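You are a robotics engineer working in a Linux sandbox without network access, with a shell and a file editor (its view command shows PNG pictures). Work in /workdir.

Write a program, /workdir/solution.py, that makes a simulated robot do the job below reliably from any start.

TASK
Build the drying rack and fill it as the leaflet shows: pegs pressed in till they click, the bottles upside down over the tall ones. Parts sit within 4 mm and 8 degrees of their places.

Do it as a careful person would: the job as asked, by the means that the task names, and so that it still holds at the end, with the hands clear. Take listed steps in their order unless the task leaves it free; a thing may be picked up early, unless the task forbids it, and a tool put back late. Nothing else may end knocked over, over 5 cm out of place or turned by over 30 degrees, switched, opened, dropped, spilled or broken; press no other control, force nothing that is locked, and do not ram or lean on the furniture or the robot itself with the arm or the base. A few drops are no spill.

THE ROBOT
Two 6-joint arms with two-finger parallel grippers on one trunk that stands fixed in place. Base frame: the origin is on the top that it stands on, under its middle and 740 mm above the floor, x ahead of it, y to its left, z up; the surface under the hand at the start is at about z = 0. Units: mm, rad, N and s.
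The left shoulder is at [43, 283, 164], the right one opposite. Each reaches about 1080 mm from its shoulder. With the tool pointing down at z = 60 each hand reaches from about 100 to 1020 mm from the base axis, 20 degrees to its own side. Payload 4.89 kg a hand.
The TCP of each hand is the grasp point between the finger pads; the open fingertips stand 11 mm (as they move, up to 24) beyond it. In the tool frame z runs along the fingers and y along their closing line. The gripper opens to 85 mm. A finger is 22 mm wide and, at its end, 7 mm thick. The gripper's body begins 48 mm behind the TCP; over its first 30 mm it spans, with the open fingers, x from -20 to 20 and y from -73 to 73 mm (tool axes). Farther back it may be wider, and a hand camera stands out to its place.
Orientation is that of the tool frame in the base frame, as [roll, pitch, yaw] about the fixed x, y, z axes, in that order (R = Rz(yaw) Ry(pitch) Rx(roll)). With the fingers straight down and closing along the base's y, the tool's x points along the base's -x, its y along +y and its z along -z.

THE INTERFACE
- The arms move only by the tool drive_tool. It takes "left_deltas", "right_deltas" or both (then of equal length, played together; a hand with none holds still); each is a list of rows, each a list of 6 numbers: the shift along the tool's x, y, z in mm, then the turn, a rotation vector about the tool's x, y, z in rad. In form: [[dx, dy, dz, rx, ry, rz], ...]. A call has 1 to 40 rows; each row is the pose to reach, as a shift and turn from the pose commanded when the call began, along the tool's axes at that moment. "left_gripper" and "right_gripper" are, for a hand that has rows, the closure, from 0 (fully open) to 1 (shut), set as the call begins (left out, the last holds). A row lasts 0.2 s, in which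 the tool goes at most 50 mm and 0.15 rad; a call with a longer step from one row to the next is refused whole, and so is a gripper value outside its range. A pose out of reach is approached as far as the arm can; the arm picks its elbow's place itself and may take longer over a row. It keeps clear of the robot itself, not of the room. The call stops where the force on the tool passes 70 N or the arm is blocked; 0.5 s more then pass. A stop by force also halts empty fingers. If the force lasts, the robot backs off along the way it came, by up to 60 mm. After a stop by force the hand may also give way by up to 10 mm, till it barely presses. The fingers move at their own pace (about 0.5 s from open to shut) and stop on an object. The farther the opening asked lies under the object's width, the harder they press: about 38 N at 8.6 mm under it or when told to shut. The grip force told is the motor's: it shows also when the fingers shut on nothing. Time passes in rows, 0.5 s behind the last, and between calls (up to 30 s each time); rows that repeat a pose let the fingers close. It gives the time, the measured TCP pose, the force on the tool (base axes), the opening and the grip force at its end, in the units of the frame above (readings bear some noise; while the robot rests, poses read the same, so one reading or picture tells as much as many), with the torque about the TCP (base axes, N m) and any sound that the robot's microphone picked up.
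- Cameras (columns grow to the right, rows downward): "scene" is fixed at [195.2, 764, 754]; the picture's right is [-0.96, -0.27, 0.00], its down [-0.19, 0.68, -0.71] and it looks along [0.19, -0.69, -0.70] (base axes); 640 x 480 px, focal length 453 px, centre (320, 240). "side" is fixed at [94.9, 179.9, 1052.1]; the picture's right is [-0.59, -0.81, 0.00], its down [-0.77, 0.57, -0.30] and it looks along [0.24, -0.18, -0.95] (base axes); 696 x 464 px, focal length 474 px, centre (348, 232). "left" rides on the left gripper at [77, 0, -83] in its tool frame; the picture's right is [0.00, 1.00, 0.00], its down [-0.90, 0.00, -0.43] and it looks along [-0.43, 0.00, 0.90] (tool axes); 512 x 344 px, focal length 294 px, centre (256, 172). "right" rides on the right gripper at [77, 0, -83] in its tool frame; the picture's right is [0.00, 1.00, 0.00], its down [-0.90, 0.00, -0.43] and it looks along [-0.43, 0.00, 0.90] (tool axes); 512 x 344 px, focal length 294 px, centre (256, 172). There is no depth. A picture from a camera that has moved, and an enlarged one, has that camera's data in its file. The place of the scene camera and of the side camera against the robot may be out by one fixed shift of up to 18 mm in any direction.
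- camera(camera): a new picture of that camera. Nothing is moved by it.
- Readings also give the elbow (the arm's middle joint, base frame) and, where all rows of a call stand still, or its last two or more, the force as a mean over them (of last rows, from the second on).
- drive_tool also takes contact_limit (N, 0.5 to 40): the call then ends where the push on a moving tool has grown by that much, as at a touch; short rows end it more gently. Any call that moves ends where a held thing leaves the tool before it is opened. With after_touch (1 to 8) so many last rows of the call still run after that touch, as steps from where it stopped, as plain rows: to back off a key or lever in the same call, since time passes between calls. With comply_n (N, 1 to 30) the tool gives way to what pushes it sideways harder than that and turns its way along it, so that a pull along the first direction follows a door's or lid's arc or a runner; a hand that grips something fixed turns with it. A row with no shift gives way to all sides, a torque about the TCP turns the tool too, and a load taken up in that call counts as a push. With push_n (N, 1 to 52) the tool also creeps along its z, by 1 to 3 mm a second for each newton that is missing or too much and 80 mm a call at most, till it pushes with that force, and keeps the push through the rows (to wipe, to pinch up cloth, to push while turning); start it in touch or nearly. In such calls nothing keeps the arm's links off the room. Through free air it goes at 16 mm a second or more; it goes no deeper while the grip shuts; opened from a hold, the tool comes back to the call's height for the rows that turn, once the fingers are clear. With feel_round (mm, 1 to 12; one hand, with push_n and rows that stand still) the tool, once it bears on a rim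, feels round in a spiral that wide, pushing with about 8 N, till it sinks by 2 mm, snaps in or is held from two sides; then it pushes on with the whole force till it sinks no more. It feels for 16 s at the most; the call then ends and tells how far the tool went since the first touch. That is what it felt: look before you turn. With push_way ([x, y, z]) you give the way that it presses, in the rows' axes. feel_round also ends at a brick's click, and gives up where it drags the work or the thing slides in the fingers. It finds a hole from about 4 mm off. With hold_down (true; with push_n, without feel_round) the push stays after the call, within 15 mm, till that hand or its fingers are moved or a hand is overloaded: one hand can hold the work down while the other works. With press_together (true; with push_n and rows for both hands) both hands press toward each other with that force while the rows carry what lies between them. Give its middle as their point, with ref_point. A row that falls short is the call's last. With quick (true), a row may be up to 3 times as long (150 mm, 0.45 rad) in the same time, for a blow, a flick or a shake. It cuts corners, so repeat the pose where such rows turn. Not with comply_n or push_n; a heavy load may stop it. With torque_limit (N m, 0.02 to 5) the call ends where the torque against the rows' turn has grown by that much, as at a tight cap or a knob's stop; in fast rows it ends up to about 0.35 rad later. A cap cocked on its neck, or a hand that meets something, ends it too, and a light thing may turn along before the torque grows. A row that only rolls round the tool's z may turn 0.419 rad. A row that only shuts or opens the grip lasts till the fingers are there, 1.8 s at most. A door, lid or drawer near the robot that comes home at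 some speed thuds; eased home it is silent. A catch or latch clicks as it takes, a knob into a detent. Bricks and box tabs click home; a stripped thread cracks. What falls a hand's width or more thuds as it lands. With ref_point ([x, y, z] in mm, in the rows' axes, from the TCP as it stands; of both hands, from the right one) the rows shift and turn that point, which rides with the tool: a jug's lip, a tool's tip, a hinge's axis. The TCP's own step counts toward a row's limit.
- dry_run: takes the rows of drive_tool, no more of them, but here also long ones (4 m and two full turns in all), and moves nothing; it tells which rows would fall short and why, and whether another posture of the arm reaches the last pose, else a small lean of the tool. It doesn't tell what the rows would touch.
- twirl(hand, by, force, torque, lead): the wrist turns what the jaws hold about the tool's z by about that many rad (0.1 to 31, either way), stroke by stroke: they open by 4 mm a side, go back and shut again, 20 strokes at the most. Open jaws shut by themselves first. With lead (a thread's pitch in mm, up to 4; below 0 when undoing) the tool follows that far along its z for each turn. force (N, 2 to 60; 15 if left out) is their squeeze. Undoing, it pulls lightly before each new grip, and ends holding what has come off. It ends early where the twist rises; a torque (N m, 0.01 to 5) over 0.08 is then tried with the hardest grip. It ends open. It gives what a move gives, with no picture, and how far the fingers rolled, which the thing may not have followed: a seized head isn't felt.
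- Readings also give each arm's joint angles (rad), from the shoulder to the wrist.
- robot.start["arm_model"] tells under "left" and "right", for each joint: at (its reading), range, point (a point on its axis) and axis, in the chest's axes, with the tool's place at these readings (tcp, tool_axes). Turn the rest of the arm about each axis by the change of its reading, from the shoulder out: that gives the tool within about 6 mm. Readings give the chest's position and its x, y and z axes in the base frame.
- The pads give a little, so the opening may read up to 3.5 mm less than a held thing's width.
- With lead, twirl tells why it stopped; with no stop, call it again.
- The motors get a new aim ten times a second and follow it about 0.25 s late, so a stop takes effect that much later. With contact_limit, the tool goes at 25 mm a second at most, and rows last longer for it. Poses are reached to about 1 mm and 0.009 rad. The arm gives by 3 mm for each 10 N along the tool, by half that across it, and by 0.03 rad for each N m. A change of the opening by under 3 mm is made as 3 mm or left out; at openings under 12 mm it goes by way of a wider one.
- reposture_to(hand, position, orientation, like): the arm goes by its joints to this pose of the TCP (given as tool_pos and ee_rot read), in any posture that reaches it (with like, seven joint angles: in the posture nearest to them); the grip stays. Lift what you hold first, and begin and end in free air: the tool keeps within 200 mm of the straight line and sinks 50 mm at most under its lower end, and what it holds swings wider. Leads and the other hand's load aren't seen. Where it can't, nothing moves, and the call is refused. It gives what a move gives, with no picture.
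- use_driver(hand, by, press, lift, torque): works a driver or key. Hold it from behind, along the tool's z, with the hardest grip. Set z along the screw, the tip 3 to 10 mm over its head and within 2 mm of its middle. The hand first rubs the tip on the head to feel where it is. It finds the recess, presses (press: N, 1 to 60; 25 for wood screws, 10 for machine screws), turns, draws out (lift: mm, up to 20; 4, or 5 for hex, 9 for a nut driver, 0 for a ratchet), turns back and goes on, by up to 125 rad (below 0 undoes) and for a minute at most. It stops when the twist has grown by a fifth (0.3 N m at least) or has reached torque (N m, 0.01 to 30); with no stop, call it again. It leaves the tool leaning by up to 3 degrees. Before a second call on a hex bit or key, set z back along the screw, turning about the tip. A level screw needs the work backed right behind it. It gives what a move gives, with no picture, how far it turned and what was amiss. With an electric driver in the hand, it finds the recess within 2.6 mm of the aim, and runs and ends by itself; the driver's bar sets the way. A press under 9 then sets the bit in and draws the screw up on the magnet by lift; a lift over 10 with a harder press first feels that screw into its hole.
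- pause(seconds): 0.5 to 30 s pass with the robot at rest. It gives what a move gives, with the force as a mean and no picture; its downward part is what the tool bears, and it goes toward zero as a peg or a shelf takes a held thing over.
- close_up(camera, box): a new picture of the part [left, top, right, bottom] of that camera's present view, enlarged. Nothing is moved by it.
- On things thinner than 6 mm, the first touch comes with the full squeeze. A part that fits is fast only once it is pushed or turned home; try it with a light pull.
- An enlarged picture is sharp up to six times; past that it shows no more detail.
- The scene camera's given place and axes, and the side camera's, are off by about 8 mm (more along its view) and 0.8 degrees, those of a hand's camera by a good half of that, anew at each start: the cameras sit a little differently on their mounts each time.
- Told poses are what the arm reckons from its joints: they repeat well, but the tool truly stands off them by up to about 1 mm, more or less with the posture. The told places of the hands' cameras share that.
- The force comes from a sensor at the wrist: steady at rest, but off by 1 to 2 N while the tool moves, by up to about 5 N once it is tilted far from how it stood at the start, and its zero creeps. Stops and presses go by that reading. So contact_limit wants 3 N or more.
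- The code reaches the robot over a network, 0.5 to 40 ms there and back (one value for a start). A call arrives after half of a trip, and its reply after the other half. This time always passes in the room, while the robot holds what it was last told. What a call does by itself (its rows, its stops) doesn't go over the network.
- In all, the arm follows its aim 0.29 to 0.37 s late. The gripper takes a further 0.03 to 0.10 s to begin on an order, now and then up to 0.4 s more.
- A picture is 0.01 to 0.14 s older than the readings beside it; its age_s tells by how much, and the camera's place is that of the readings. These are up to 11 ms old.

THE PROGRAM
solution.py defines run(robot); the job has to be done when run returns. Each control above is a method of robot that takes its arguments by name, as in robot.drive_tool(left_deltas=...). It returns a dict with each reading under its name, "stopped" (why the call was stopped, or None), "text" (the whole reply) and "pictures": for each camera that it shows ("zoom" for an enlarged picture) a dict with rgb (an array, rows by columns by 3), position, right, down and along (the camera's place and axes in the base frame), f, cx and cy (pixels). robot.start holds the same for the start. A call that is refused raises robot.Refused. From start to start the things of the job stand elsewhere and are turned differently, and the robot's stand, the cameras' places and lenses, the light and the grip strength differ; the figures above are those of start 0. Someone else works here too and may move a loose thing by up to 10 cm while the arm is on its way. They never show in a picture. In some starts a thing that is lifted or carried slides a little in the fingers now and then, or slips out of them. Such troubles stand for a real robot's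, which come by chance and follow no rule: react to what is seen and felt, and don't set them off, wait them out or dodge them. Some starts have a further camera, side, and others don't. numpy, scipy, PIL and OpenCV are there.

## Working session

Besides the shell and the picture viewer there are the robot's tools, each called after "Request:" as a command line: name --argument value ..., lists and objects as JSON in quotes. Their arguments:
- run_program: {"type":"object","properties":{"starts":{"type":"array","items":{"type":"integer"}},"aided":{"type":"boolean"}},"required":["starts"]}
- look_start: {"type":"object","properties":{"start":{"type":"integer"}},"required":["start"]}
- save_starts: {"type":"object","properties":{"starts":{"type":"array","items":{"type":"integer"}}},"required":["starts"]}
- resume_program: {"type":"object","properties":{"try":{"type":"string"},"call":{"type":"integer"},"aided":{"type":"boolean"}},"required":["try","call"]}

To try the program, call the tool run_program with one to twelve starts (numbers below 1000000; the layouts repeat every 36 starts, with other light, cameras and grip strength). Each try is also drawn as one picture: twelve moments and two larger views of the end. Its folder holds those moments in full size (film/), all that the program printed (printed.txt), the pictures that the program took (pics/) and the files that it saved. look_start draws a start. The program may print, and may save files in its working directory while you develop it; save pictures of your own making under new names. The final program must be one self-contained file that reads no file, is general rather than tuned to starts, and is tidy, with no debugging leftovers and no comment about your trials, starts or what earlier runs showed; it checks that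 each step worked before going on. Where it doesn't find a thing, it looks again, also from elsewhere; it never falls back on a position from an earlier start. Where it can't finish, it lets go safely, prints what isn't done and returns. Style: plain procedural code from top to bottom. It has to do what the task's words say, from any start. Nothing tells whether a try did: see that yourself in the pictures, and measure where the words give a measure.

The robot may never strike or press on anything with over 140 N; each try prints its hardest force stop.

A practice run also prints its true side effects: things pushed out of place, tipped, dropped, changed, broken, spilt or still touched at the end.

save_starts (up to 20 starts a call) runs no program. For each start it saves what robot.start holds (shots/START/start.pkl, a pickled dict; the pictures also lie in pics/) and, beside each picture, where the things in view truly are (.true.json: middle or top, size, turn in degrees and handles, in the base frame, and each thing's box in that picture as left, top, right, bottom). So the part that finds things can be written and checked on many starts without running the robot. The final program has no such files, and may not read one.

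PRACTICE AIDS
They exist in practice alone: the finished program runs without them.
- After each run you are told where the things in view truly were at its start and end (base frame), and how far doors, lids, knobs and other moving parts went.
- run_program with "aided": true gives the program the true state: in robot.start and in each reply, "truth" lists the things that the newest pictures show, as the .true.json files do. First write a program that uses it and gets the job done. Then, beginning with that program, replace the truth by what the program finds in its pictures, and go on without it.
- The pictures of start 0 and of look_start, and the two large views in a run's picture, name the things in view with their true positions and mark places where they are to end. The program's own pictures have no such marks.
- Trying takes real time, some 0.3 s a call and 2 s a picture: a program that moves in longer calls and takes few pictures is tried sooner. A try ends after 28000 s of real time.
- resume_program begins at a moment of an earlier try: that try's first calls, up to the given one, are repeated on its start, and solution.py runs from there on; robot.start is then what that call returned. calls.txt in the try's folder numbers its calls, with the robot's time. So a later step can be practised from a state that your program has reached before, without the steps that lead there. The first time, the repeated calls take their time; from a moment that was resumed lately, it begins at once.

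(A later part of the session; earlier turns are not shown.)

```bash
cd /workdir; df -h . | tail -1; ls runs | tail -20; grep -n -i -B8 -A8 "slipped out" runs/051_start111622/log.txt | cut -c1-260 | head -120
```

```text
/dev/vda        252G   47G   35G  58% /
047_start216017
048_start216017
049_start36020
049_start36278
049_start36504
049_start36757
049_start37011
049_start37264
050_start72005
050_start72402
050_start72799
050_start73196
050_start73602
050_start74001
051_start111622
051_start112092
051_start112538
051_start113023
051_start113495
051_start113965
14-  scan v9 left {'yellow peg': 3, 'collar': 2, 'deck': 1}
15-   fit take deck v[10] [410.44 250.27  11.54] d[-0.01 -0.02  0.29] 0.3deg m0.89 s0.74 
16-   fit take deck v[8, 10] [410.48 250.28  11.26] d[ 0.02 -0.02  0.01] 0.0deg m0.88 s0.95 
17-   fit take deck v[11] [410.25 250.59  11.01] d[-0.22  0.31 -0.25] 0.1deg m0.88 s0.65 
18-   fit take deck v[8, 10, 11] [410.38 250.38  11.05] d[-0.1   0.1  -0.21] 0.1deg m0.87 s0.95 
19-   close left True err [-0.43 -0.13  0.62] gap 8.2 grip 32.7 F [0.0, 0.1, 0.2]
20-   #67 left {} pos [408.3 249.9 136. ] F [ 0.  -0.1 -0.4] gap 0.0 grip 26.6 | stopped in row 5 (left hand): the held thing left the tool; the commanded pose is now the measured one
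21-!! Trouble: the left arm was stopped: stopped in row 5 (left hand): the held thing left the tool; the commanded pose is now the measured one. #67
22:!! Trouble: the deck has slipped out of the left hand. #67
23-survey [] #67 t55
24-  scan v12 left {'yellow peg': 4, 'collar': 2, 'deck': 1}
25-take ['deck', (0, 0)] #72 t57
26-  plan deck [410.47 250.63  12.23] z[ 0. -0.  1.] m0.92: left put lean 0 pitch 0 grip [ 0.    1.8  33.18] open 16.4
27-   fit measure_tray tray v[13] [320.49 -19.67   0.01] d[-0.    0.    0.01] 0.0deg m0.95 s0.99 
28-   detour left n3 effort 2.4/1.8 top 280 back 282 patience 25 load None
29-  scan v14 left {'yellow peg': 4, 'collar': 2, 'deck': 1}
30-  plan deck [409.92 250.36  11.4 ] z[-0.  0.  1.] m0.85: left put lean 0 pitch 0 grip [ 0.    1.8  33.18] open 16.4
--
349-  plan seal [ 315.33 -274.82   17.  ] z[-0.  0.  1.] m0.86: right put lean 0 pitch 0 grip [ 0.    0.   19.77] open 47.4
350-   detour right n3 effort 3.1/2.0 top 414 back 285 patience 400 load None
351-  scan v119 right {'seal': 1, 'bottle': 3, 'brush': 1}
352-   fit take seal v[120] [ 315.19 -275.1    17.83] d[-0.33 -0.26  1.19] 0.3deg m0.95 s1.00 
353-   fit take seal v[113, 118, 120] [ 315.46 -274.9    16.79] d[-0.06 -0.06  0.15] 0.2deg m0.89 s1.00 
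354-   fit take seal v[121] [ 314.89 -275.37   17.66] d[-0.57 -0.47  0.87] 0.9deg m0.96 s1.00 
355-   fit take seal v[113, 118, 120, 121] [ 315.45 -274.99   16.65] d[-0.01 -0.09 -0.14] 0.4deg m0.89 s1.00 
356-   close right True err [-0.15 -0.03 -2.09] gap 24.6 grip 5.9 F [-1.6, 2.2, 9.4]
357:!! Trouble: the seal has slipped out of the right hand. #731
358-survey [] #731 t922
359-  scan v122 right {'seal': 1, 'bottle': 3, 'brush': 1}
360-take ['seal', (-42, -81)] #736 t924
361-  plan seal [ 314.33 -275.42   17.  ] z[-0.  0.  1.] m0.93: right put lean 0 pitch 0 grip [ 0.    0.   19.77] open 47.4
362-  scan v123 right {'seal': 1, 'bottle': 3, 'brush': 1}
363-  plan seal [ 314.05 -275.57   17.  ] z[ 0. -0.  1.] m0.88: right put lean 0 pitch 0 grip [ 0.    0.   19.77] open 47.4
364-   detour right n3 effort 3.6/2.5 top 281 back 314 patience 400 load None
365-  scan v124 right {'seal': 1, 'bottle': 3, 'brush': 1}
--
367-   fit take seal v[122, 123, 125] [ 313.86 -275.61   16.92] d[ 0.08  0.06 -0.09] 0.4deg m0.88 s1.00 
368-   fit take seal v[126] [ 313.21 -275.82   18.  ] d[-0.65 -0.21  1.08] 1.2deg m0.96 s1.00 
369-   fit take seal v[122, 123, 125, 126] [ 313.77 -275.73   17.02] d[-0.09 -0.12  0.1 ] 0.7deg m0.87 s1.00 
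370-   close right True err [ 0.12  0.95 -1.3 ] gap 26.5 grip 2.7 F [-0.4, 1.1, 3.8]
371-put ['right', (-42, -81)] #753 t946
372-   detour right n3 effort 2.2/1.7 top 266 back 280 patience 400 load seal
373-   fit refit_deck deck v[127] [322.99 -18.6   23.71] d[ 0.31 -1.2   0.01] 0.0deg m0.77 s0.41 
374-   #764 right {'contact_limit': 5.0} pos [280.5 -99.4  52.9] F [0.1 0.6 1.8] gap 25.4 grip 0.0 | stopped in row 13 (right hand): touch
375:!! Trouble: the seal has slipped out of the right hand. #765
376-survey [] #766 t967
377-  scan v128 right {'bottle': 3, 'brush': 1}
378-  scan v129 right {'seal': 1, 'bottle': 3, 'brush': 1}
379-   fit refit_deck deck v[130] [323.07 -18.49  23.71] d[ 0.09  0.11 -0.  ] 0.0deg m0.77 s0.46 
380-   fit is_seated seal v[130] [281.56 -99.11  26.67] d[0.52 0.37 0.01] 0.0deg m0.92 s0.88 
381-   seated seal (-42, -81) True
382-   fit refit_deck deck v[131] [323.38 -18.56  23.72] d[ 0.3  -0.07  0.01] 0.0deg m0.75 s0.53 
383-   fit is_seated seal v[131] [282.09 -99.97  26.68] d[ 0.68 -0.39  0.02] 0.0deg m0.88 s0.89 
```

```bash
cd /workdir; wc -l dev/p*.py; cat dev/p6_handling.py
```

```text
   525 dev/p1_geometry.py
   116 dev/p2_motion.py
   257 dev/p3_vision.py
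   309 dev/p4_finding.py
   322 dev/p5_planning.py
   729 dev/p6_handling.py
    15 dev/pegs.py
    14 dev/pix.py
  2287 total


# ---------------------------------------------------------------- looking round

def look_at(hand, thing):
    if thing["kind"] == "deck":
        return wide_view(hand)
    return near_view(hand, corners(part_solids(thing)[0]))


def unlike(views):
    """A dislike for camera poses that are turned like those of these views."""
    def dislike(lenses):
        turns = [np.linalg.norm(steps(view["mount"], lenses)[1], axis=1) for view in views]
        return 8 * np.maximum(1.6 - np.min(turns, 0), 0) if views else 0
    return dislike


def look_round():
    """Scan one part of the table after another, beginning where a part was last lost."""
    spots, lost, job["lost"] = SEARCH_SPOTS, job["lost"], None
    if lost is not None:
        spots = [lost[:2]] + sorted(spots, key=lambda spot: np.linalg.norm(spot - lost[:2]))
    for tilt, (x, y) in itertools.product((0, 35, 55), spots):
        for hand in HANDS if y > 0 else HANDS[::-1]:
            if look_from(hand, (x, y, 0), 430, tilt):
                scan(wide_view(hand))
                yield
                break


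def survey(least, kinds):
    """Look round till the place of every part of these kinds is known."""
    needed = collections.Counter(kind for kind, _ in STEPS if kind in kinds)
    for count, _ in zip(range(1, 2 * len(SEARCH_SPOTS)), look_round()):
        things = job["things"] + [load for load in job["load"].values() if load]
        if count >= least and not needed - collections.Counter(thing["kind"] for thing in things):
            break


def look_closely(hand, thing):
    """Look at a loose part from the side, and make sure which way round it is."""
    axis = thing["pose"][:3, 2]
    if look_from(hand, place_of(thing), 230, 35, lambda lenses: 6 * np.abs(lenses[:, :3, 2] @ axis)):
        scan(wide_view(hand))
    if thing["kind"] == "holder" and look_from(hand, place_of(thing), 230, 45,
                                               lambda lenses: -12 * np.abs(lenses[:, :3, 2] @ axis)):
        scan(wide_view(hand))
    if thing["views"]:
        thing.update(right_way_round(thing, thing["views"]))


def find_workplace():
    """Find the tray with both cameras, and from it the board, the furniture and the leaflet."""
    job["fixtures"] = [box(np.eye(4), spans) for spans in UNEXPLORED]
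    views, trays = [], []
    for hand in HANDS:
        for y in (150, 0, -150, 350, -350):
            view = look_from(hand, (330, -mirror(hand)[1] * y, 0), 500, 0) and wide_view(hand)
            tray = view and find_tray(view)
            if tray:
                balance_colours(view, tray)
                views.append(view)
                trays.append(tray["pose"])
                break
    if not trays:
        raise Trouble("the tray was not found")
    set_fixtures(frame(np.mean(trays, 0)[:3, 3], Z, np.mean(trays, 0)[:3, 0]))
    job.update(things=[{"kind": "tray", "pose": job["board"]}], overview=views)
    find_leaflet([])
    for view in views:
        scan(view)


def reconcile(views, decks, is_in_tray):
    """Correct a camera so that the decks found in its views become one.

    The joints of the arm may read a little off, which must not be put down to the camera. Gives the pose of the
    deck, the offsets of the joints, and by how many mm the worst view is still out.
    """
    hand, joints, start = views[0]["hand"], np.array([view["posture"] for view in views]), decks[0]["pose"]
    mounts = np.linalg.inv(forward(hand, joints)[0]) @ [view["mount"] for view in views]
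    pixels, scales = zip(*[project(view, apply(deck["pose"], DECK_MARKS)) for view, deck in zip(views, decks)])
    doubts = np.array([(5, 5, 5, 0.03, 0.03, 0.03), (30, 30, 10, 0.05, 0.05, 1), (JOINT_DOUBT,) * 6])
    if is_in_tray:
        start, doubts[1, 2:5] = frame(np.r_[start[:2, 3], DECK_LEVEL], Z, start[:3, 0]), (0.05, 0.0003, 0.0003)

    def misfit(shares):
        lens, deck, offsets = shares.reshape(3, 6) * doubts
        job["correction"][hand] = turn(lens[3:], lens[:3])
        marks = apply(start @ turn(deck[3:], deck[:3]), DECK_MARKS)
        lenses = forward(hand, joints + offsets)[0] @ mounts
        shown = np.array([project(dict(view, mount=mount), marks)[0] for view, mount in zip(views, lenses)])
        return (shown - pixels) * np.array(scales)[..., None]

    best = least_squares(lambda shares: np.r_[misfit(shares).ravel(), 0.4 * shares], np.zeros(18)).x
    _, deck, offsets = best.reshape(3, 6) * doubts
    return start @ turn(deck[3:], deck[:3]), offsets, np.sqrt((misfit(best) ** 2).mean((1, 2))).max()


def calibrate(hand):
    """Learn from views of the deck from all round how a camera sits on its mount, and any marked offsets of joints."""
    deck, views, decks, before = known("deck")[0], [], [], job["correction"][hand]
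    job["offsets"][hand] = np.zeros(6)
    for distance, tilt in ((250, 0), (250, 30), (250, 30), (380, 0), (280, 30)) * 2:
        view = look_from(hand, place_of(deck), distance, tilt, unlike(views)) and wide_view(hand)
        sighted = view and find_deck(view, place_of(deck)[2])
        if sighted:
            views.append(view)
            decks.append(fit(sighted, [view], (2, 1.2, 1.2), (30, 30, 30, 0.2)))
        if len(views) == 5:
            pose, offsets, misfit = reconcile(views, decks, "seat" in deck)
            if misfit < 0.7:
                deck["pose"], job["offsets"][hand] = pose, offsets * (np.abs(offsets).max() > 2 * JOINT_DOUBT)
                job["calibrated"].add(hand)
                return
            job["correction"][hand], views, decks = before, views[1:], decks[1:]
    if "views" in deck:
        forget(deck)
    raise Trouble(f"the {hand} camera could not be calibrated")


def measure_tray(hand):
    tray = known("tray")[0]
    for distance in (300, 350, 400):
        if look_from(hand, place_of(tray), distance, 0):
            view = wide_view(hand)
            rough = find_tray(view) or tray
            found = fit(dict(rough, pose=shifted(rough["pose"], -place_of(rough) * Z)), [view],
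                        (12, 8, 5, 3, 2, 1.2), (30, 30, 0.1, 0.001))
            if is_clear(found):
                tray.update(found)
                set_fixtures(tray["pose"])
                return


# ---------------------------------------------------------------- handling

def carried_over(pose, old, new):
    """A pose that goes along with a part from its old pose to its new one, but not with a spin of a round part."""
    ends = [thing["pose"] for thing in (old, new)]
    if new["kind"] != "deck":
        ends[1] = frame(ends[1][:3, 3], ends[1][:3, 2], ends[0][:3, 0])
    return ends[1] @ np.linalg.inv(ends[0]) @ pose


def agrees(one, other, mm, degrees):
    """Whether two poses of a part are that near to each other."""
    shift, rotation = steps(one["pose"], other["pose"])
    tilt = angle(one["pose"][:3, 2], other["pose"][:3, 2])
    turned = np.degrees(np.linalg.norm(rotation)) if one["kind"] == "deck" else tilt
    return np.linalg.norm(shift) < mm and turned < degrees


def is_gripped(hand, kind, grip):
    """Whether the fingers hold a part. The soft seal is told by its spring alone; in doubt, it is squashed fully."""
    if kind == "seal" and width_in(kind, grip) == WIDTH[kind]:
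        if job["now"][hand + "_grip_force"] < SEAL_SPRING:
            drive(hand, [tool(hand)] * 5, WIDTH[kind] - SQUEEZE[kind] - 1)
        return job["now"][hand + "_grip_force"] >= SEAL_SPRING and gap(hand) < WIDTH[kind] + 3
    return -4.5 < gap(hand) - width_in(kind, grip) < 3


def close_on(hand, pose, kind, grip):
    """Shut the fingers if they have reached their pose; tells whether they hold the part.

    A seal is squashed less if it lies deep between the pads.
    """
    if np.linalg.norm((tool(hand) - pose)[:3, 3]) > 3:
        return False
    drive(hand, [tool(hand)] * 5, max(width_in(kind, grip) - SQUEEZE[kind] + overhang(kind, grip), 0))
    return is_gripped(hand, kind, grip)


def in_grip(hand, thing):
    """The pose of a part in the frame of the tool, where the pads have brought it into the middle between them."""
    grip = np.linalg.inv(tool(hand)) @ thing["pose"]
    if thing["kind"] == "deck":
        return grip
    return frame(grip[:3, 3] * (1, 0, 1), grip[:3, 2] * ((0, 1, 0) if abs(grip[1, 2]) > 0.7 else (1, 0, 1)))


def note_grip(hand, thing):
    job["load"][hand] = {"kind": thing["kind"], "grip": in_grip(hand, thing)}


def lose(thing, why):
    """Give up what is known of the place of a part."""
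    forget(thing)
    job["lost"] = place_of(thing)
    raise Trouble(f"the {thing['kind']} {why}")


def check_hold(hand):
    part = held(hand)
    if not is_gripped(hand, part["kind"], job["load"][hand]["grip"]):
        job["load"][hand] = None
        job["fallen"].add(part["kind"])
        lose(part, f"has slipped out of the {hand} hand")


def find_in_hand(hand, views):
    """The part that a hand holds, wherever it may have slid between the pads; or None."""
    expected, pivot = held(hand), tool(hand) @ turn(0 * Z, 12 * Z)
    best = fit(expected, views, (6, 4, 3, 2, 1.2, 1.2), (10, 10, 10, 0.2))
    for swing, slide in itertools.product((0, -0.3, 0.3, -0.6, 0.6), (0, 10, 20)):
        if best["match"] > 0.65:
            break
        pose = shifted(pivot @ turn(swing * Y) @ np.linalg.inv(pivot) @ expected["pose"], -slide * Z)
        found = fit(dict(expected, pose=pose), views, (8, 6, 4, 3, 2, 1.2, 1.2), (10, 10, 10, 0.2))
        best = found if found["match"] > best["match"] + 0.03 else best
    return best if best["match"] > 0.45 else None


def check_grip(hand, closely=False):
    """Make sure that a part has not slid in the fingers. If in doubt, the other hand looks at it from the side."""
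    check_hold(hand)
    expected, watcher = held(hand), OTHER[hand]
    if expected["kind"] == "seal":
        return
    views = [look_at(hand, expected)]
    found = fit(expected, views, (4, 2, 1.2, 1.2), (2, 2, 2, 0.05))
    if expected["kind"] != "deck":
        mm, degrees = (1.3, 1.5) if expected["kind"] in TIGHT else (2, 3)
        if not closely and found["match"] > 0.55 and agrees(expected, found, mm, degrees):
            return
        across = tool(hand)[:3, 1]
        if look_from(watcher, place_of(expected), 220, 65, lambda lenses: -8 * np.abs(lenses[:, :3, 2] @ across)):
            views.append(near_view(watcher, corners(part_solids(expected)[0]), 30))
    found = find_in_hand(hand, views)
    if found is None:
        lay_aside(hand)
        raise Trouble(f"it is not clear how the {expected['kind']} lies in the {hand} hand")
    note_grip(hand, found)
    if not agrees(expected, held(hand), 2.5, 3):
        raise Trouble(f"the {expected['kind']} has slid in the {hand} hand")


def in_the_way(kind, target):
    """The loose parts of a kind that lie where one of them is to go."""
    solids, balls = part_solids({"kind": kind, "pose": target}), part_balls({"kind": kind})
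    return [part for part in loose(kind) if (distances(apply(part["pose"], balls[:, :3]), solids) < balls[:, 3]).any()]


def neighbours(point):
    """The loose parts round a point, the nearest first."""
    def distance(part):
        return np.linalg.norm(place_of(part) - point)

    return sorted((part for part in loose() if 0 < distance(part) < 170), key=distance)


def way_to_remove(parts):
    """The first of some loose parts that can be taken away, and the way to do that; or None."""
    ways = ((part, plan(part, None)) for part in parts)
    return next((entry for entry in ways if entry[1] is not None), None)


def way_to_clear(thing, target):
    """The same for the loose parts that keep the hands from this one."""
    kept, others = job["things"], neighbours(place_of(thing))
    for count, other in enumerate(others, 1):
        forget(other)
        if plan(thing, target) is not None:
            job["things"] = kept
            return way_to_remove(others[:count][::-1])
    job["things"] = kept
    return None


def choose(kind, target):
    """A loose part of a kind, or else one that is in its way, and how to take it. The table is searched if need be."""
    for count, _ in enumerate(itertools.chain([None], look_round())):
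        parts, last_resort = in_the_way(kind, target) or loose(kind), None
        for thing in sorted(parts, key=lambda thing: np.linalg.norm(place_of(thing) - target[:3, 3])):
            settle(thing)
            way = plan(thing, target)
            if way is not None and way["use"] != "lay aside":
                return thing, way
            last_resort = last_resort or way and (thing, way)
        for thing in parts if count else ():
            last_resort = last_resort or way_to_clear(thing, target)
        if sum(way["use"] == "lay aside" for way in job["tried"]) > 2:
            crowd = [part for part in neighbours(target[:3, 3]) if part["kind"] != kind]
            last_resort = way_to_remove(crowd) or last_resort
        if last_resort:
            return last_resort
        job["tried"] = []
        job["fallen"].add(kind)
        for thing in parts:
            forget(thing)
            job["lost"] = place_of(thing)
    raise Impasse(f"no {kind} was found that can be taken")


def choose_with_care(kind, seat):
    """The same, after the hand that is to take the part has had a close look at it."""
    thing, way = choose(kind, place_for(kind, seat))
    for _ in range(4):
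        seen, hand = thing, way["hand"]
        if hand not in job["calibrated"]:
            calibrate(hand)
        if kind == "deck":
            measure_tray(hand)
        look_closely(hand, thing)
        if not any(part is seen for part in loose()):
            lose(seen, "is no longer where it was")
        thing, way = choose(kind, place_for(kind, seat))
        if thing is seen and way["hand"] == hand:
            break
    return thing, way


def take(needed, seat):
    """Pick up the part that is needed next. A ring that has fallen over its own peg is only slid to the middle."""
    thing, way = choose_with_care(needed, seat)
    kind, hand, pose, planned = thing["kind"], way["hand"], way["pose"], dict(thing)
    views, before = [view for view in thing["views"] if view["hand"] == hand][-2:], {id(part) for part in loose()}
    job["tried"].append(way)
    way["blame"] = 1
    travel(hand, way["joints"][-1], way["opening"], way["parked"])
    scan(wide_view(hand))
    new = [solid for part in loose() if id(part) not in before for solid in part_solids(part)]
    if leeway(hand, way["joints"], way["opening"], new)[:, 0].min() < 0:
        raise Trouble(f"something is in the way to the {kind}")
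    for is_near in (False, True):
        path = lead_in(pose, way["rise"])
        halfway = np.argmax(np.linalg.norm((path - pose)[:, :3, 3], axis=1) > 45)
        if is_near:
            creep(hand, path[:halfway - 1:-1])
< truncated lines 340-379 >
..., expected)])
    if found is None or not agrees(expected, found, 4, 5):
        check_grip(giver, closely=True)
        raise Trouble(f"the {kind} was not clearly seen in the {giver} hand")
    found["pose"] = frame(place_of(found), (tool(giver) @ in_grip(giver, found))[:3, 2])
    pose = carried_over(tool(giver) @ meeting["relative"], expected, found)
    align(taker, shifted(pose, -55 * pose[:3, 2]))
    creep(taker, [pose])
    check_hold(giver)
    if not close_on(taker, pose, kind, meeting["grip"]):
        set_gap(taker, meeting["opening"])
        move(taker, [shifted(pose, -70 * pose[:3, 2])])
        raise Trouble(f"the {taker} hand has missed the {kind}")
    note_grip(taker, found)
    job["load"][giver] = None
    set_gap(giver, meeting["opening"])
    move(giver, [shifted(tool(giver), -70 * tool(giver)[:3, 2])])
    check_hold(taker)


def let_go(hand, opening):
    """Open the fingers and draw them away."""
    kind, job["load"][hand] = job["load"][hand]["kind"], None
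    set_gap(hand, opening)
    path = lead_in(tool(hand), LEAD_IN[kind])
    creep(hand, path[1:-3], 15)
    move(hand, path[-3:])


def lay_aside(hand):
    """Put a part down on a free spot, from where it can be taken afresh."""
    part = held(hand)
    way = way_to_lay_aside(hand, part["kind"], job["load"][hand]["grip"])
    if way is None:
        raise Trouble(f"there is no room to put the {part['kind']} down")
    travel(hand, way["joints"][-1], None, way["parked"])
    creep(hand, list(lead_in(way["pose"], 40)[::-1]) + [shifted(way["pose"], -3 * Z)], 4)
    check_hold(hand)
    job["lost"] = place_of(held(hand))
    let_go(hand, way["opening"])


# ---------------------------------------------------------------- putting parts in

def place_for(kind, seat):
    """The pose of a part in the finished rack."""
    if kind == "deck":
        return shifted(known("tray")[0]["pose"], DECK_LEVEL * Z)
    return known("deck")[0]["pose"] @ frame((*seat, LENGTH[kind] / 2 + 3 * (kind == "brush")))


def is_placed(kind, seat):
    return any(thing.get("seat") == seat for thing in known(kind))


def follow_deck():
    """The parts that are in their places go along with the deck."""
    for part in job["things"]:
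        if "seat" in part and part["kind"] != "deck":
            part["pose"] = place_for(part["kind"], part["seat"])


def note_placed(kind, seat):
    pose = place_for(kind, seat)
    for thing in in_the_way(kind, pose):
        forget(thing)
    job["things"].append({"kind": kind, "pose": pose, "seat": seat})
    job.update(tried=[], balks=0)
    follow_deck()


def refit_deck(view):
    """The deck has a little play in the tray. It may also have been lifted out."""
    deck = known("deck")[0]
    level = fit(deck, [view], (5, 3, 2, 1.2), (3, 3, 0.1, 0.001))
    shifts = np.r_[0 * ROUND[:1], 14 * ROUND[::4]] if level["match"] < 0.4 else [0 * Z]
    free = max((fit(dict(deck, pose=shifted(deck["pose"], by)), [view], (12, 10, 8, 5, 3, 2, 1.2), (20, 20, 8, 0.1))
                for by in shifts), key=lambda thing: thing["match"])
    has_moved = is_clear(free) and free["match"] > level["match"] + 0.15 and not agrees(level, free, 3, 1.5)
    if has_moved or level["match"] > 0.5 and level["in sight"] > 0.15:
        deck.update(free if has_moved else level)
        follow_deck()
    if has_moved:
        del deck["seat"]
        deck["views"] = [view]
        raise Trouble("the deck has come out of the tray")


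def is_seated(kind, seat, view):
    """Whether a part shows upright in its place."""
    if kind == "deck":
        deck = {"kind": kind, "pose": place_for(kind, seat)}
        found = fit(deck, [view], (6, 4, 2, 1.2, 1.2), (4, 4, 0.1, 0.001))
        return found["match"] > 0.62 and found["in sight"] > 0.25 and agrees(deck, found, 8, 3)
    refit_deck(view)
    part = {"kind": kind, "pose": place_for(kind, seat)}
    found = fit(part, [view], (4, 2, 1.2, 1.2), (4, 4, 0.3, 0.005))
    if kind == "holder" and not is_placed("brush", seat) and mouth_end(found, view) < 0:
        return False
    return found["match"] > 0.5 and found["in sight"] > 0.25 and agrees(part, found, 3, 3)


def press(hand, force, over=None, **options):
    """Push the tool straight down with a force. The arm gives way outward under it, unless it is kept over a point."""
    pose, outward = tool(hand), turn(posture(hand)[0] * Z)[:3, 0] * mirror(hand)[:3]
    drift = DRIFT * (force - force_on(hand)[2]) * outward
    offset = np.zeros(3) if over is None else (over - pose[:3, 3] - drift) * (1, 1, 0)
    rows = [shifted(pose, min(row / 3, 1) * offset) for row in range(1, 7)]
    drive(hand, rows, push_n=force, push_way=(-pose[2, :3]).tolist(), **options)


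def press_home(hand, over):
    """Press ever harder till there is a click or the fingers slide down the peg, and then ease off."""
    lowest, deck = tool(hand)[2, 3] - DETENT - 5, part_solids(known("deck")[0])
    for force in (17, 24, 31, 38, 45, 52):
        if not job["clicked"] and tool(hand)[2, 3] > lowest and finger_room(tool(hand)[None], gap(hand), deck)[0] > 1:
            press(hand, force, over)
    for force in (14, 3):
        press(hand, force, over)


def press_on_top(hand, peg):
    """Right a peg that stands loose in its socket, and press it home with the tips of the shut fingers."""
    half, views = LENGTH[peg["kind"]] / 2, [look_at(hand, peg)]
    if look_from(hand, place_of(peg), 230, 35, unlike(views)):
        views.append(look_at(hand, peg))
    foot = shifted(peg["pose"], (DETENT - half) * Z)
    poses = foot @ turn(np.r_[0 * ROUND[:1], 0.25 * ROUND[::4]]) @ frame(half * Z)
    fits = [fit(dict(peg, pose=pose), views, (6, 4, 3, 2, 1.2), (4, 4, 1, 0.2)) for pose in poses]
    found = max(fits, key=lambda thing: thing["match"])
    top, home = apply(found["pose"], [half * Z])[0], place_of(peg) + half * Z
    for heading in sorted(ROUND, key=lambda heading: -heading @ tool(hand)[:3, 0]) if found["match"] > 0.4 else ():
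        path = lead_in(frame(top + fingertip(0) * Z, -Z, heading), 25)
        way = reaches(hand, path, 0.0, room_solids())
        if way is not None:
            set_gap(hand, 0)
            travel(hand, way[0][-1], None, way[1])
            align(hand, path[-4])
            if not creep(hand, [shifted(path[0], -(DETENT + 3) * Z)]):
                press(hand, 5)
                press(hand, 5, home)
                press_home(hand, home)
            move(hand, lead_in(tool(hand), 25)[-4:])
            break


def sticks(hand):
    """Whether the deck rises with a peg that is drawn up a little, as it does once the stud is in its hole."""
    pose, decks = tool(hand), known("deck")
    for rise in (0, 5):
        creep(hand, [shifted(pose, rise * Z)], 15)
        decks.append(fit(decks[-1], [wide_view(hand)], (8, 5, 3, 2, 1.2, 1.2), (10, 10, 10, 0.1)))
    creep(hand, [pose])
    foot = np.r_[place_of(held(hand))[:2], DECK_LEVEL]
    return apply(decks[2]["pose"] @ np.linalg.inv(decks[1]["pose"]), [foot])[0, 2] > DECK_LEVEL + 2.2


def has_sunk(hand, level):
    """Whether the tool, with its part still in the fingers, has come down to a level."""
    check_hold(hand)
    return tool(hand)[2, 3] < level


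def nudge(hand, level, unloaded):
    """Press lightly till the tool has sunk to a level; gives the point that it was last kept over.

    A part that bears on the rim of its hole is pushed toward the middle, and the tool goes along with that.
    """
    over = tool(hand)[:3, 3]
    for force in (10, 10, 14):
        press(hand, force, over)
        if has_sunk(hand, level):
            break
        over = over + np.clip(0.5 * (force_on(hand) - unloaded), -1, 1)
    return over


def push_in(hand, pose):
    """Press a peg into its socket, which the tool has reached at this pose; tells whether the stud has entered."""
    job["clicked"], unloaded = False, force_on(hand)
    creep(hand, [shifted(pose, -4 * Z)])
    touch = tool(hand)[:3, 3]
    level = max(pose[2, 3] + STUD_ENTERED, touch[2] - 1)
    over = nudge(hand, level, unloaded)
    if not has_sunk(hand, level):
        press(hand, 10, feel_round=2)
        press(hand, 3)
        over = tool(hand)[:3, 3]
        press(hand, 20, over)
        press(hand, 3, over)
    is_beside = tool(hand)[2, 3] < pose[2, 3] + 1 or np.linalg.norm((over - touch)[:2]) > 7
    if not job["clicked"] and (is_beside or not has_sunk(hand, level)) and not sticks(hand):
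        return False
    press_home(hand, over)
    return True


def lower(hand, pose):
    """Lower a part into its place, which the tool has reached at this pose; tells whether it has gone in."""
    kind, unloaded = job["load"][hand]["kind"], force_on(hand)
    level = pose[2, 3] + SEATED[kind]
    creep(hand, [shifted(pose, -4 * Z)])
    if kind in TIGHT and not has_sunk(hand, level):
        press(hand, 3, nudge(hand, level, unloaded))
        if not has_sunk(hand, level):
            press(hand, 10, feel_round=4)
            press(hand, 3, pose[:3, 3])
    return has_sunk(hand, level)


def put(hand, seat, way):
    """Bring the part that a hand holds to its place, let it go, and make sure that it sits there."""
    kind = job["load"][hand]["kind"]
    travel(hand, way["joints"][-1], None, way["parked"])
    check_grip(hand, closely=job["balks"] > 0)
    if kind != "deck":
        refit_deck(wide_view(hand))
    part = {"kind": kind, "pose": place_for(kind, seat), "seat": seat}
    pose = carried_over(way["pose"], {"pose": way["pose"] @ job["load"][hand]["grip"]}, part)
    path = lead_in(pose, LEAD_IN[kind])
    move(hand, path[:-5:-1])
    align(hand, path[-4])
    if not (push_in if "peg" in kind else lower)(hand, pose):
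        job["balks"] += 1
        move(hand, lead_in(tool(hand), LEAD_IN[kind])[-4:])
        lose(part, "does not go into its place")
    let_go(hand, way["opening"])
    if "peg" in kind:
        for _ in range(2):
            if not job["clicked"]:
                press_on_top(hand, part)
        is_done = job["clicked"]
    else:
        is_done = (is_seated(kind, seat, wide_view(hand))
                   or look_from(hand, place_of(part), 260, 30) and is_seated(kind, seat, wide_view(hand)))
    if not is_done:
        job["fallen"].add(kind)
        lose(part, "does not sit as it should")
    note_placed(kind, seat)


# ---------------------------------------------------------------- the job

def withdraw():
    """After a trouble, bring the hands up and take note of a part that has slipped out."""
    for hand in HANDS:
        if job["load"][hand] is not None:
            check_hold(hand)
    for hand in HANDS:
        if tool(hand)[2, 3] < 110:
            creep(hand, lead_in(tool(hand), 40)[1:], 15)


def advance(kind, seat):
    """Do the next thing that brings a part of a kind nearer to its seat."""
    if job["lost"] is not None:
        survey(1, [kind])
    hand = next((hand for hand in HANDS if job["load"][hand] is not None), None)
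    target = place_for(kind, seat)
    if job["balks"] > 3:
        return inspect() if hand is None else lay_aside(hand)
    if hand is None:
        has_fallen_in = "peg" not in kind and in_the_way(kind, target) and all(
            look_from(watcher, target[:3, 3], 260, 20) and is_seated(kind, seat, wide_view(watcher))
            for watcher in sorted(job["calibrated"] or HANDS))
        return note_placed(kind, seat) if has_fallen_in else take(kind, seat)
    load = job["load"][hand]
    if load["kind"] != kind or in_the_way(kind, target) or width_in(kind, load["grip"]) != WIDTH[kind]:
        return lay_aside(hand)
    if angle(load["grip"][:3, 2], -Z) < MOST_PITCH[kind] + 5:
        way = next(ways_to_put(hand, kind, load["grip"], target), None)
        if way is not None:
            return put(hand, seat, way)
    meeting = None if kind in RINGS + ("deck",) else way_to_hand_over(hand, kind, load["grip"], target)
    return lay_aside(hand) if meeting is None else hand_over(hand, meeting)


def attempt(step, *arguments):
    """Try a step; tells whether it went without trouble. Data that cannot be worked out count as trouble too."""
    try:
        if job["troubled"]:
            withdraw()
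        job["troubled"] = False
        step(*arguments)
    except (Trouble, job["robot"].Refused, ValueError, LookupError, cv2.error) as trouble:
        print(f"Trouble: {trouble}.")
        job["troubled"] = True
    return not job["troubled"]


def persist(step, *arguments):
    if not any(attempt(step, *arguments) for _ in range(4)):
        raise Impasse("a step has failed again and again")


def undone(steps_to_do=STEPS):
    return [step for step in steps_to_do if not is_placed(*step)]


def install(steps_to_do):
    """Work on the first step that is not done, till all are."""
    tries = collections.Counter()
    while undone(steps_to_do):
        step = undone(steps_to_do)[0]
        tries[step] += 1
        if tries[step] > 24:
            raise Impasse(f"the {step[0]} could not be put in")
        attempt(advance, *step)


def inspect():
    """Look at the rack from several sides. A part that shows in its place in none of the views counts as lost."""
    doubtful = [part for part in job["things"] if "seat" in part and part["kind"] not in TIGHT[:3]]
    views, job["balks"] = [], 0
    for hand in HANDS * 3:
        if doubtful and look_from(hand, place_of(known("deck")[0]) + 30 * Z, 300, 30, unlike(views)):
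            views.append(wide_view(hand))
            doubtful = [part for part in doubtful if not is_seated(part["kind"], part["seat"], views[-1])]
    for part in doubtful:
        forget(part)
        job["lost"] = place_of(part)


def clear_hands():
    """Put down what is still held, and park the arms."""
    for hand in HANDS:
        if job["load"][hand] is not None:
            lay_aside(hand)
    for hand in HANDS:
        travel(hand, PARKED[0])


def build():
    persist(find_workplace)
    install(STEPS[:1])
    for hand in HANDS:
        persist(calibrate, hand)
    find_leaflet(job["overview"])
    persist(survey, 8, SEATS)
    for _ in range(3):
        install(STEPS)
        persist(inspect)
        if not undone():
            break


def run(robot):
    job.clear()
    job.update(robot=robot, now=robot.start, load=dict.fromkeys(HANDS), random=np.random.default_rng(0))
    job.update(things=[], fixtures=[], lost=None, fallen=set(), tried=[], balks=0, clicked=False, troubled=False)
    job.update(calibrated=set(), offsets=dict.fromkeys(HANDS, np.zeros(6)), correction=dict.fromkeys(HANDS, np.eye(4)))
    job.update(balance=dict.fromkeys(HANDS, np.ones(3)))
    job.update(focal={hand: robot.start["pictures"][hand]["f"] for hand in HANDS})
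    try:
        build()
    except Impasse as impasse:
        print(f"Stopping: {impasse}.")
    if not any(attempt(clear_hands) for _ in range(4)):
        print("Not done: the hands are not clear.")
    print(f"Not in place: {', '.join(kind for kind, _ in undone())}." if undone() else "The rack is built and filled.")
```

```bash
cd /workdir; sed -n 336,382p dev/p6_handling.py; sed -n '725,732p;748,767p' runs/051_start111622/calls.txt | cut -c1-330; grep -n "SEAL_SPRING\|SQUEEZE" dev/p1_geometry.py; sed -n 383,400p runs/051_start111622/log.txt | cut -c1-200
```

```text
            settle(thing)
        pose = carried_over(way["pose"], planned, thing)
    if kind in TIGHT[1:]:
        thing.update(right_way_round(thing, views))
    if not agrees(planned, thing, 4, 8):
        way["blame"] = 0.4
        raise Trouble(f"the {kind} lies otherwise than it seemed")
    path = lead_in(pose, way["rise"])
    align(hand, path[halfway])
    creep(hand, path[halfway - 1::-1])
    if not close_on(hand, pose, kind, way["grip"]):
        set_gap(hand, way["opening"])
        creep(hand, lead_in(tool(hand), way["rise"])[1:-1], 15)
        lose(thing, "was missed by the fingers")
    way["blame"] = 0.5
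    forget(thing)
    note_grip(hand, thing)
    offset = place_for(needed, seat)[:3, 3] - place_of(held(hand))
    if kind == needed and kind in RINGS and np.linalg.norm(offset) < 12:
        creep(hand, [shifted(tool(hand), offset * (1, 1, 0) + Z)], 10)
        job["lost"] = place_of(held(hand))
        let_go(hand, WIDTH[kind] + 4.5)
    else:
        move(hand, lead_in(tool(hand), way["rise"])[1:])
        check_hold(hand)


def hand_over(giver, meeting):
    """Pass a part to the other hand."""
    taker, kind = OTHER[giver], job["load"][giver]["kind"]
    travel(giver, meeting["giver"], None, aside(giver, meeting["giver"], gap(giver)))
    travel(taker, meeting["taker"], meeting["opening"])
    check_hold(giver)
    expected = held(giver)
    found = find_in_hand(giver, [look_at(giver, expected), look_at(taker, expected)])
    if found is None or not agrees(expected, found, 4, 5):
        check_grip(giver, closely=True)
        raise Trouble(f"the {kind} was not clearly seen in the {giver} hand")
    found["pose"] = frame(place_of(found), (tool(giver) @ in_grip(giver, found))[:3, 2])
    pose = carried_over(tool(giver) @ meeting["relative"], expected, found)
    align(taker, shifted(pose, -55 * pose[:3, 2]))
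    creep(taker, [pose])
    check_hold(giver)
    if not close_on(taker, pose, kind, meeting["grip"]):
        set_gap(taker, meeting["opening"])
        move(taker, [shifted(pose, -70 * pose[:3, 2])])
        raise Trouble(f"the {taker} hand has missed the {kind}")
725 910.6 s drive_tool
726 911.8 s drive_tool
727 913.0 s drive_tool
728 916.6 s drive_tool
729 918.4 s drive_tool
730 920.9 s drive_tool
731 922.5 s drive_tool
732 924.4 s drive_tool
748 937.2 s drive_tool
749 937.2 s close_up
750 938.5 s drive_tool
751 941.7 s drive_tool
752 943.7 s drive_tool
753 946.1 s drive_tool
754 949.6 s drive_tool
755 949.6 s close_up
756 949.6 s close_up
757 949.6 s close_up
758 949.6 s close_up
759 951.6 s drive_tool
760 952.9 s drive_tool
761 954.1 s drive_tool
762 955.3 s drive_tool
763 956.5 s drive_tool
764 959.7 s drive_tool
765 961.3 s drive_tool
766 967.3 s drive_tool
767 969.2 s drive_tool
42:SQUEEZE = {"deck": 9, "green peg": 13, "yellow peg": 13, "holder": 7, "collar": 7, "seal": 14, "bottle": 7,
51:SEAL_SPRING = 0.7
   fit is_seated seal v[131] [282.09 -99.97  26.68] d[ 0.68 -0.39  0.02] 0.0deg m0.88 s0.89 
   seated seal (-42, -81) True
take ['bottle', (40, 84)] #786 t982
  plan bottle [ 441.31 -146.46   63.65] z[-0.  0. -1.] m0.82: right hand over lean 0 pitch 180 grip [ 0.    0.   20.84] open 52.0
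   detour right n4 effort 3.5/1.6 top 365 back 347 patience 25 load None
  scan v132 right {'bottle': 3, 'brush': 1}
  plan bottle [ 441.47 -146.41   62.19] z[-0. -0. -1.] m0.82: right hand over lean 0 pitch 180 grip [ 0.    0.   20.84] open 52.0
   detour right n3 effort 2.7/2.2 top 434 back 442 patience 25 load None
  scan v133 right {'bottle': 3, 'brush': 1}
   fit take bottle v[134] [ 440.91 -146.89   63.03] d[-0.39 -0.05  0.74] 0.1deg m0.80 s1.00 
   fit take bottle v[129, 132, 134] [ 441.38 -146.61   62.26] d[ 0.08  0.22 -0.02] 0.1deg m0.79 s1.00 
   fit take bottle v[135] [ 441.01 -146.87   62.83] d[-0.38 -0.26  0.57] 0.2deg m0.80 s1.00 
   fit take bottle v[129, 132, 134, 135] [ 441.36 -146.68   62.28] d[-0.03 -0.06  0.02] 0.0deg m0.79 s1.00 
   close right True err [-0.46  0.49 -0.68] gap 42.1 grip 19.7 F [0.3, 0.1, 0.7]
hand_over ['right'] #806 t1013
   detour right n3 effort 3.7/3.2 top 390 back 320 patience 25 load bottle
   detour left n4 effort 3.7/2.9 top 441 back 235 patience 400 load None
   fit find_in_hand bottle v[136, 137] [ 308.92 -180.36  400.66] d[0.48 0.21 0.83] 0.1deg m0.86 s0.85 
```

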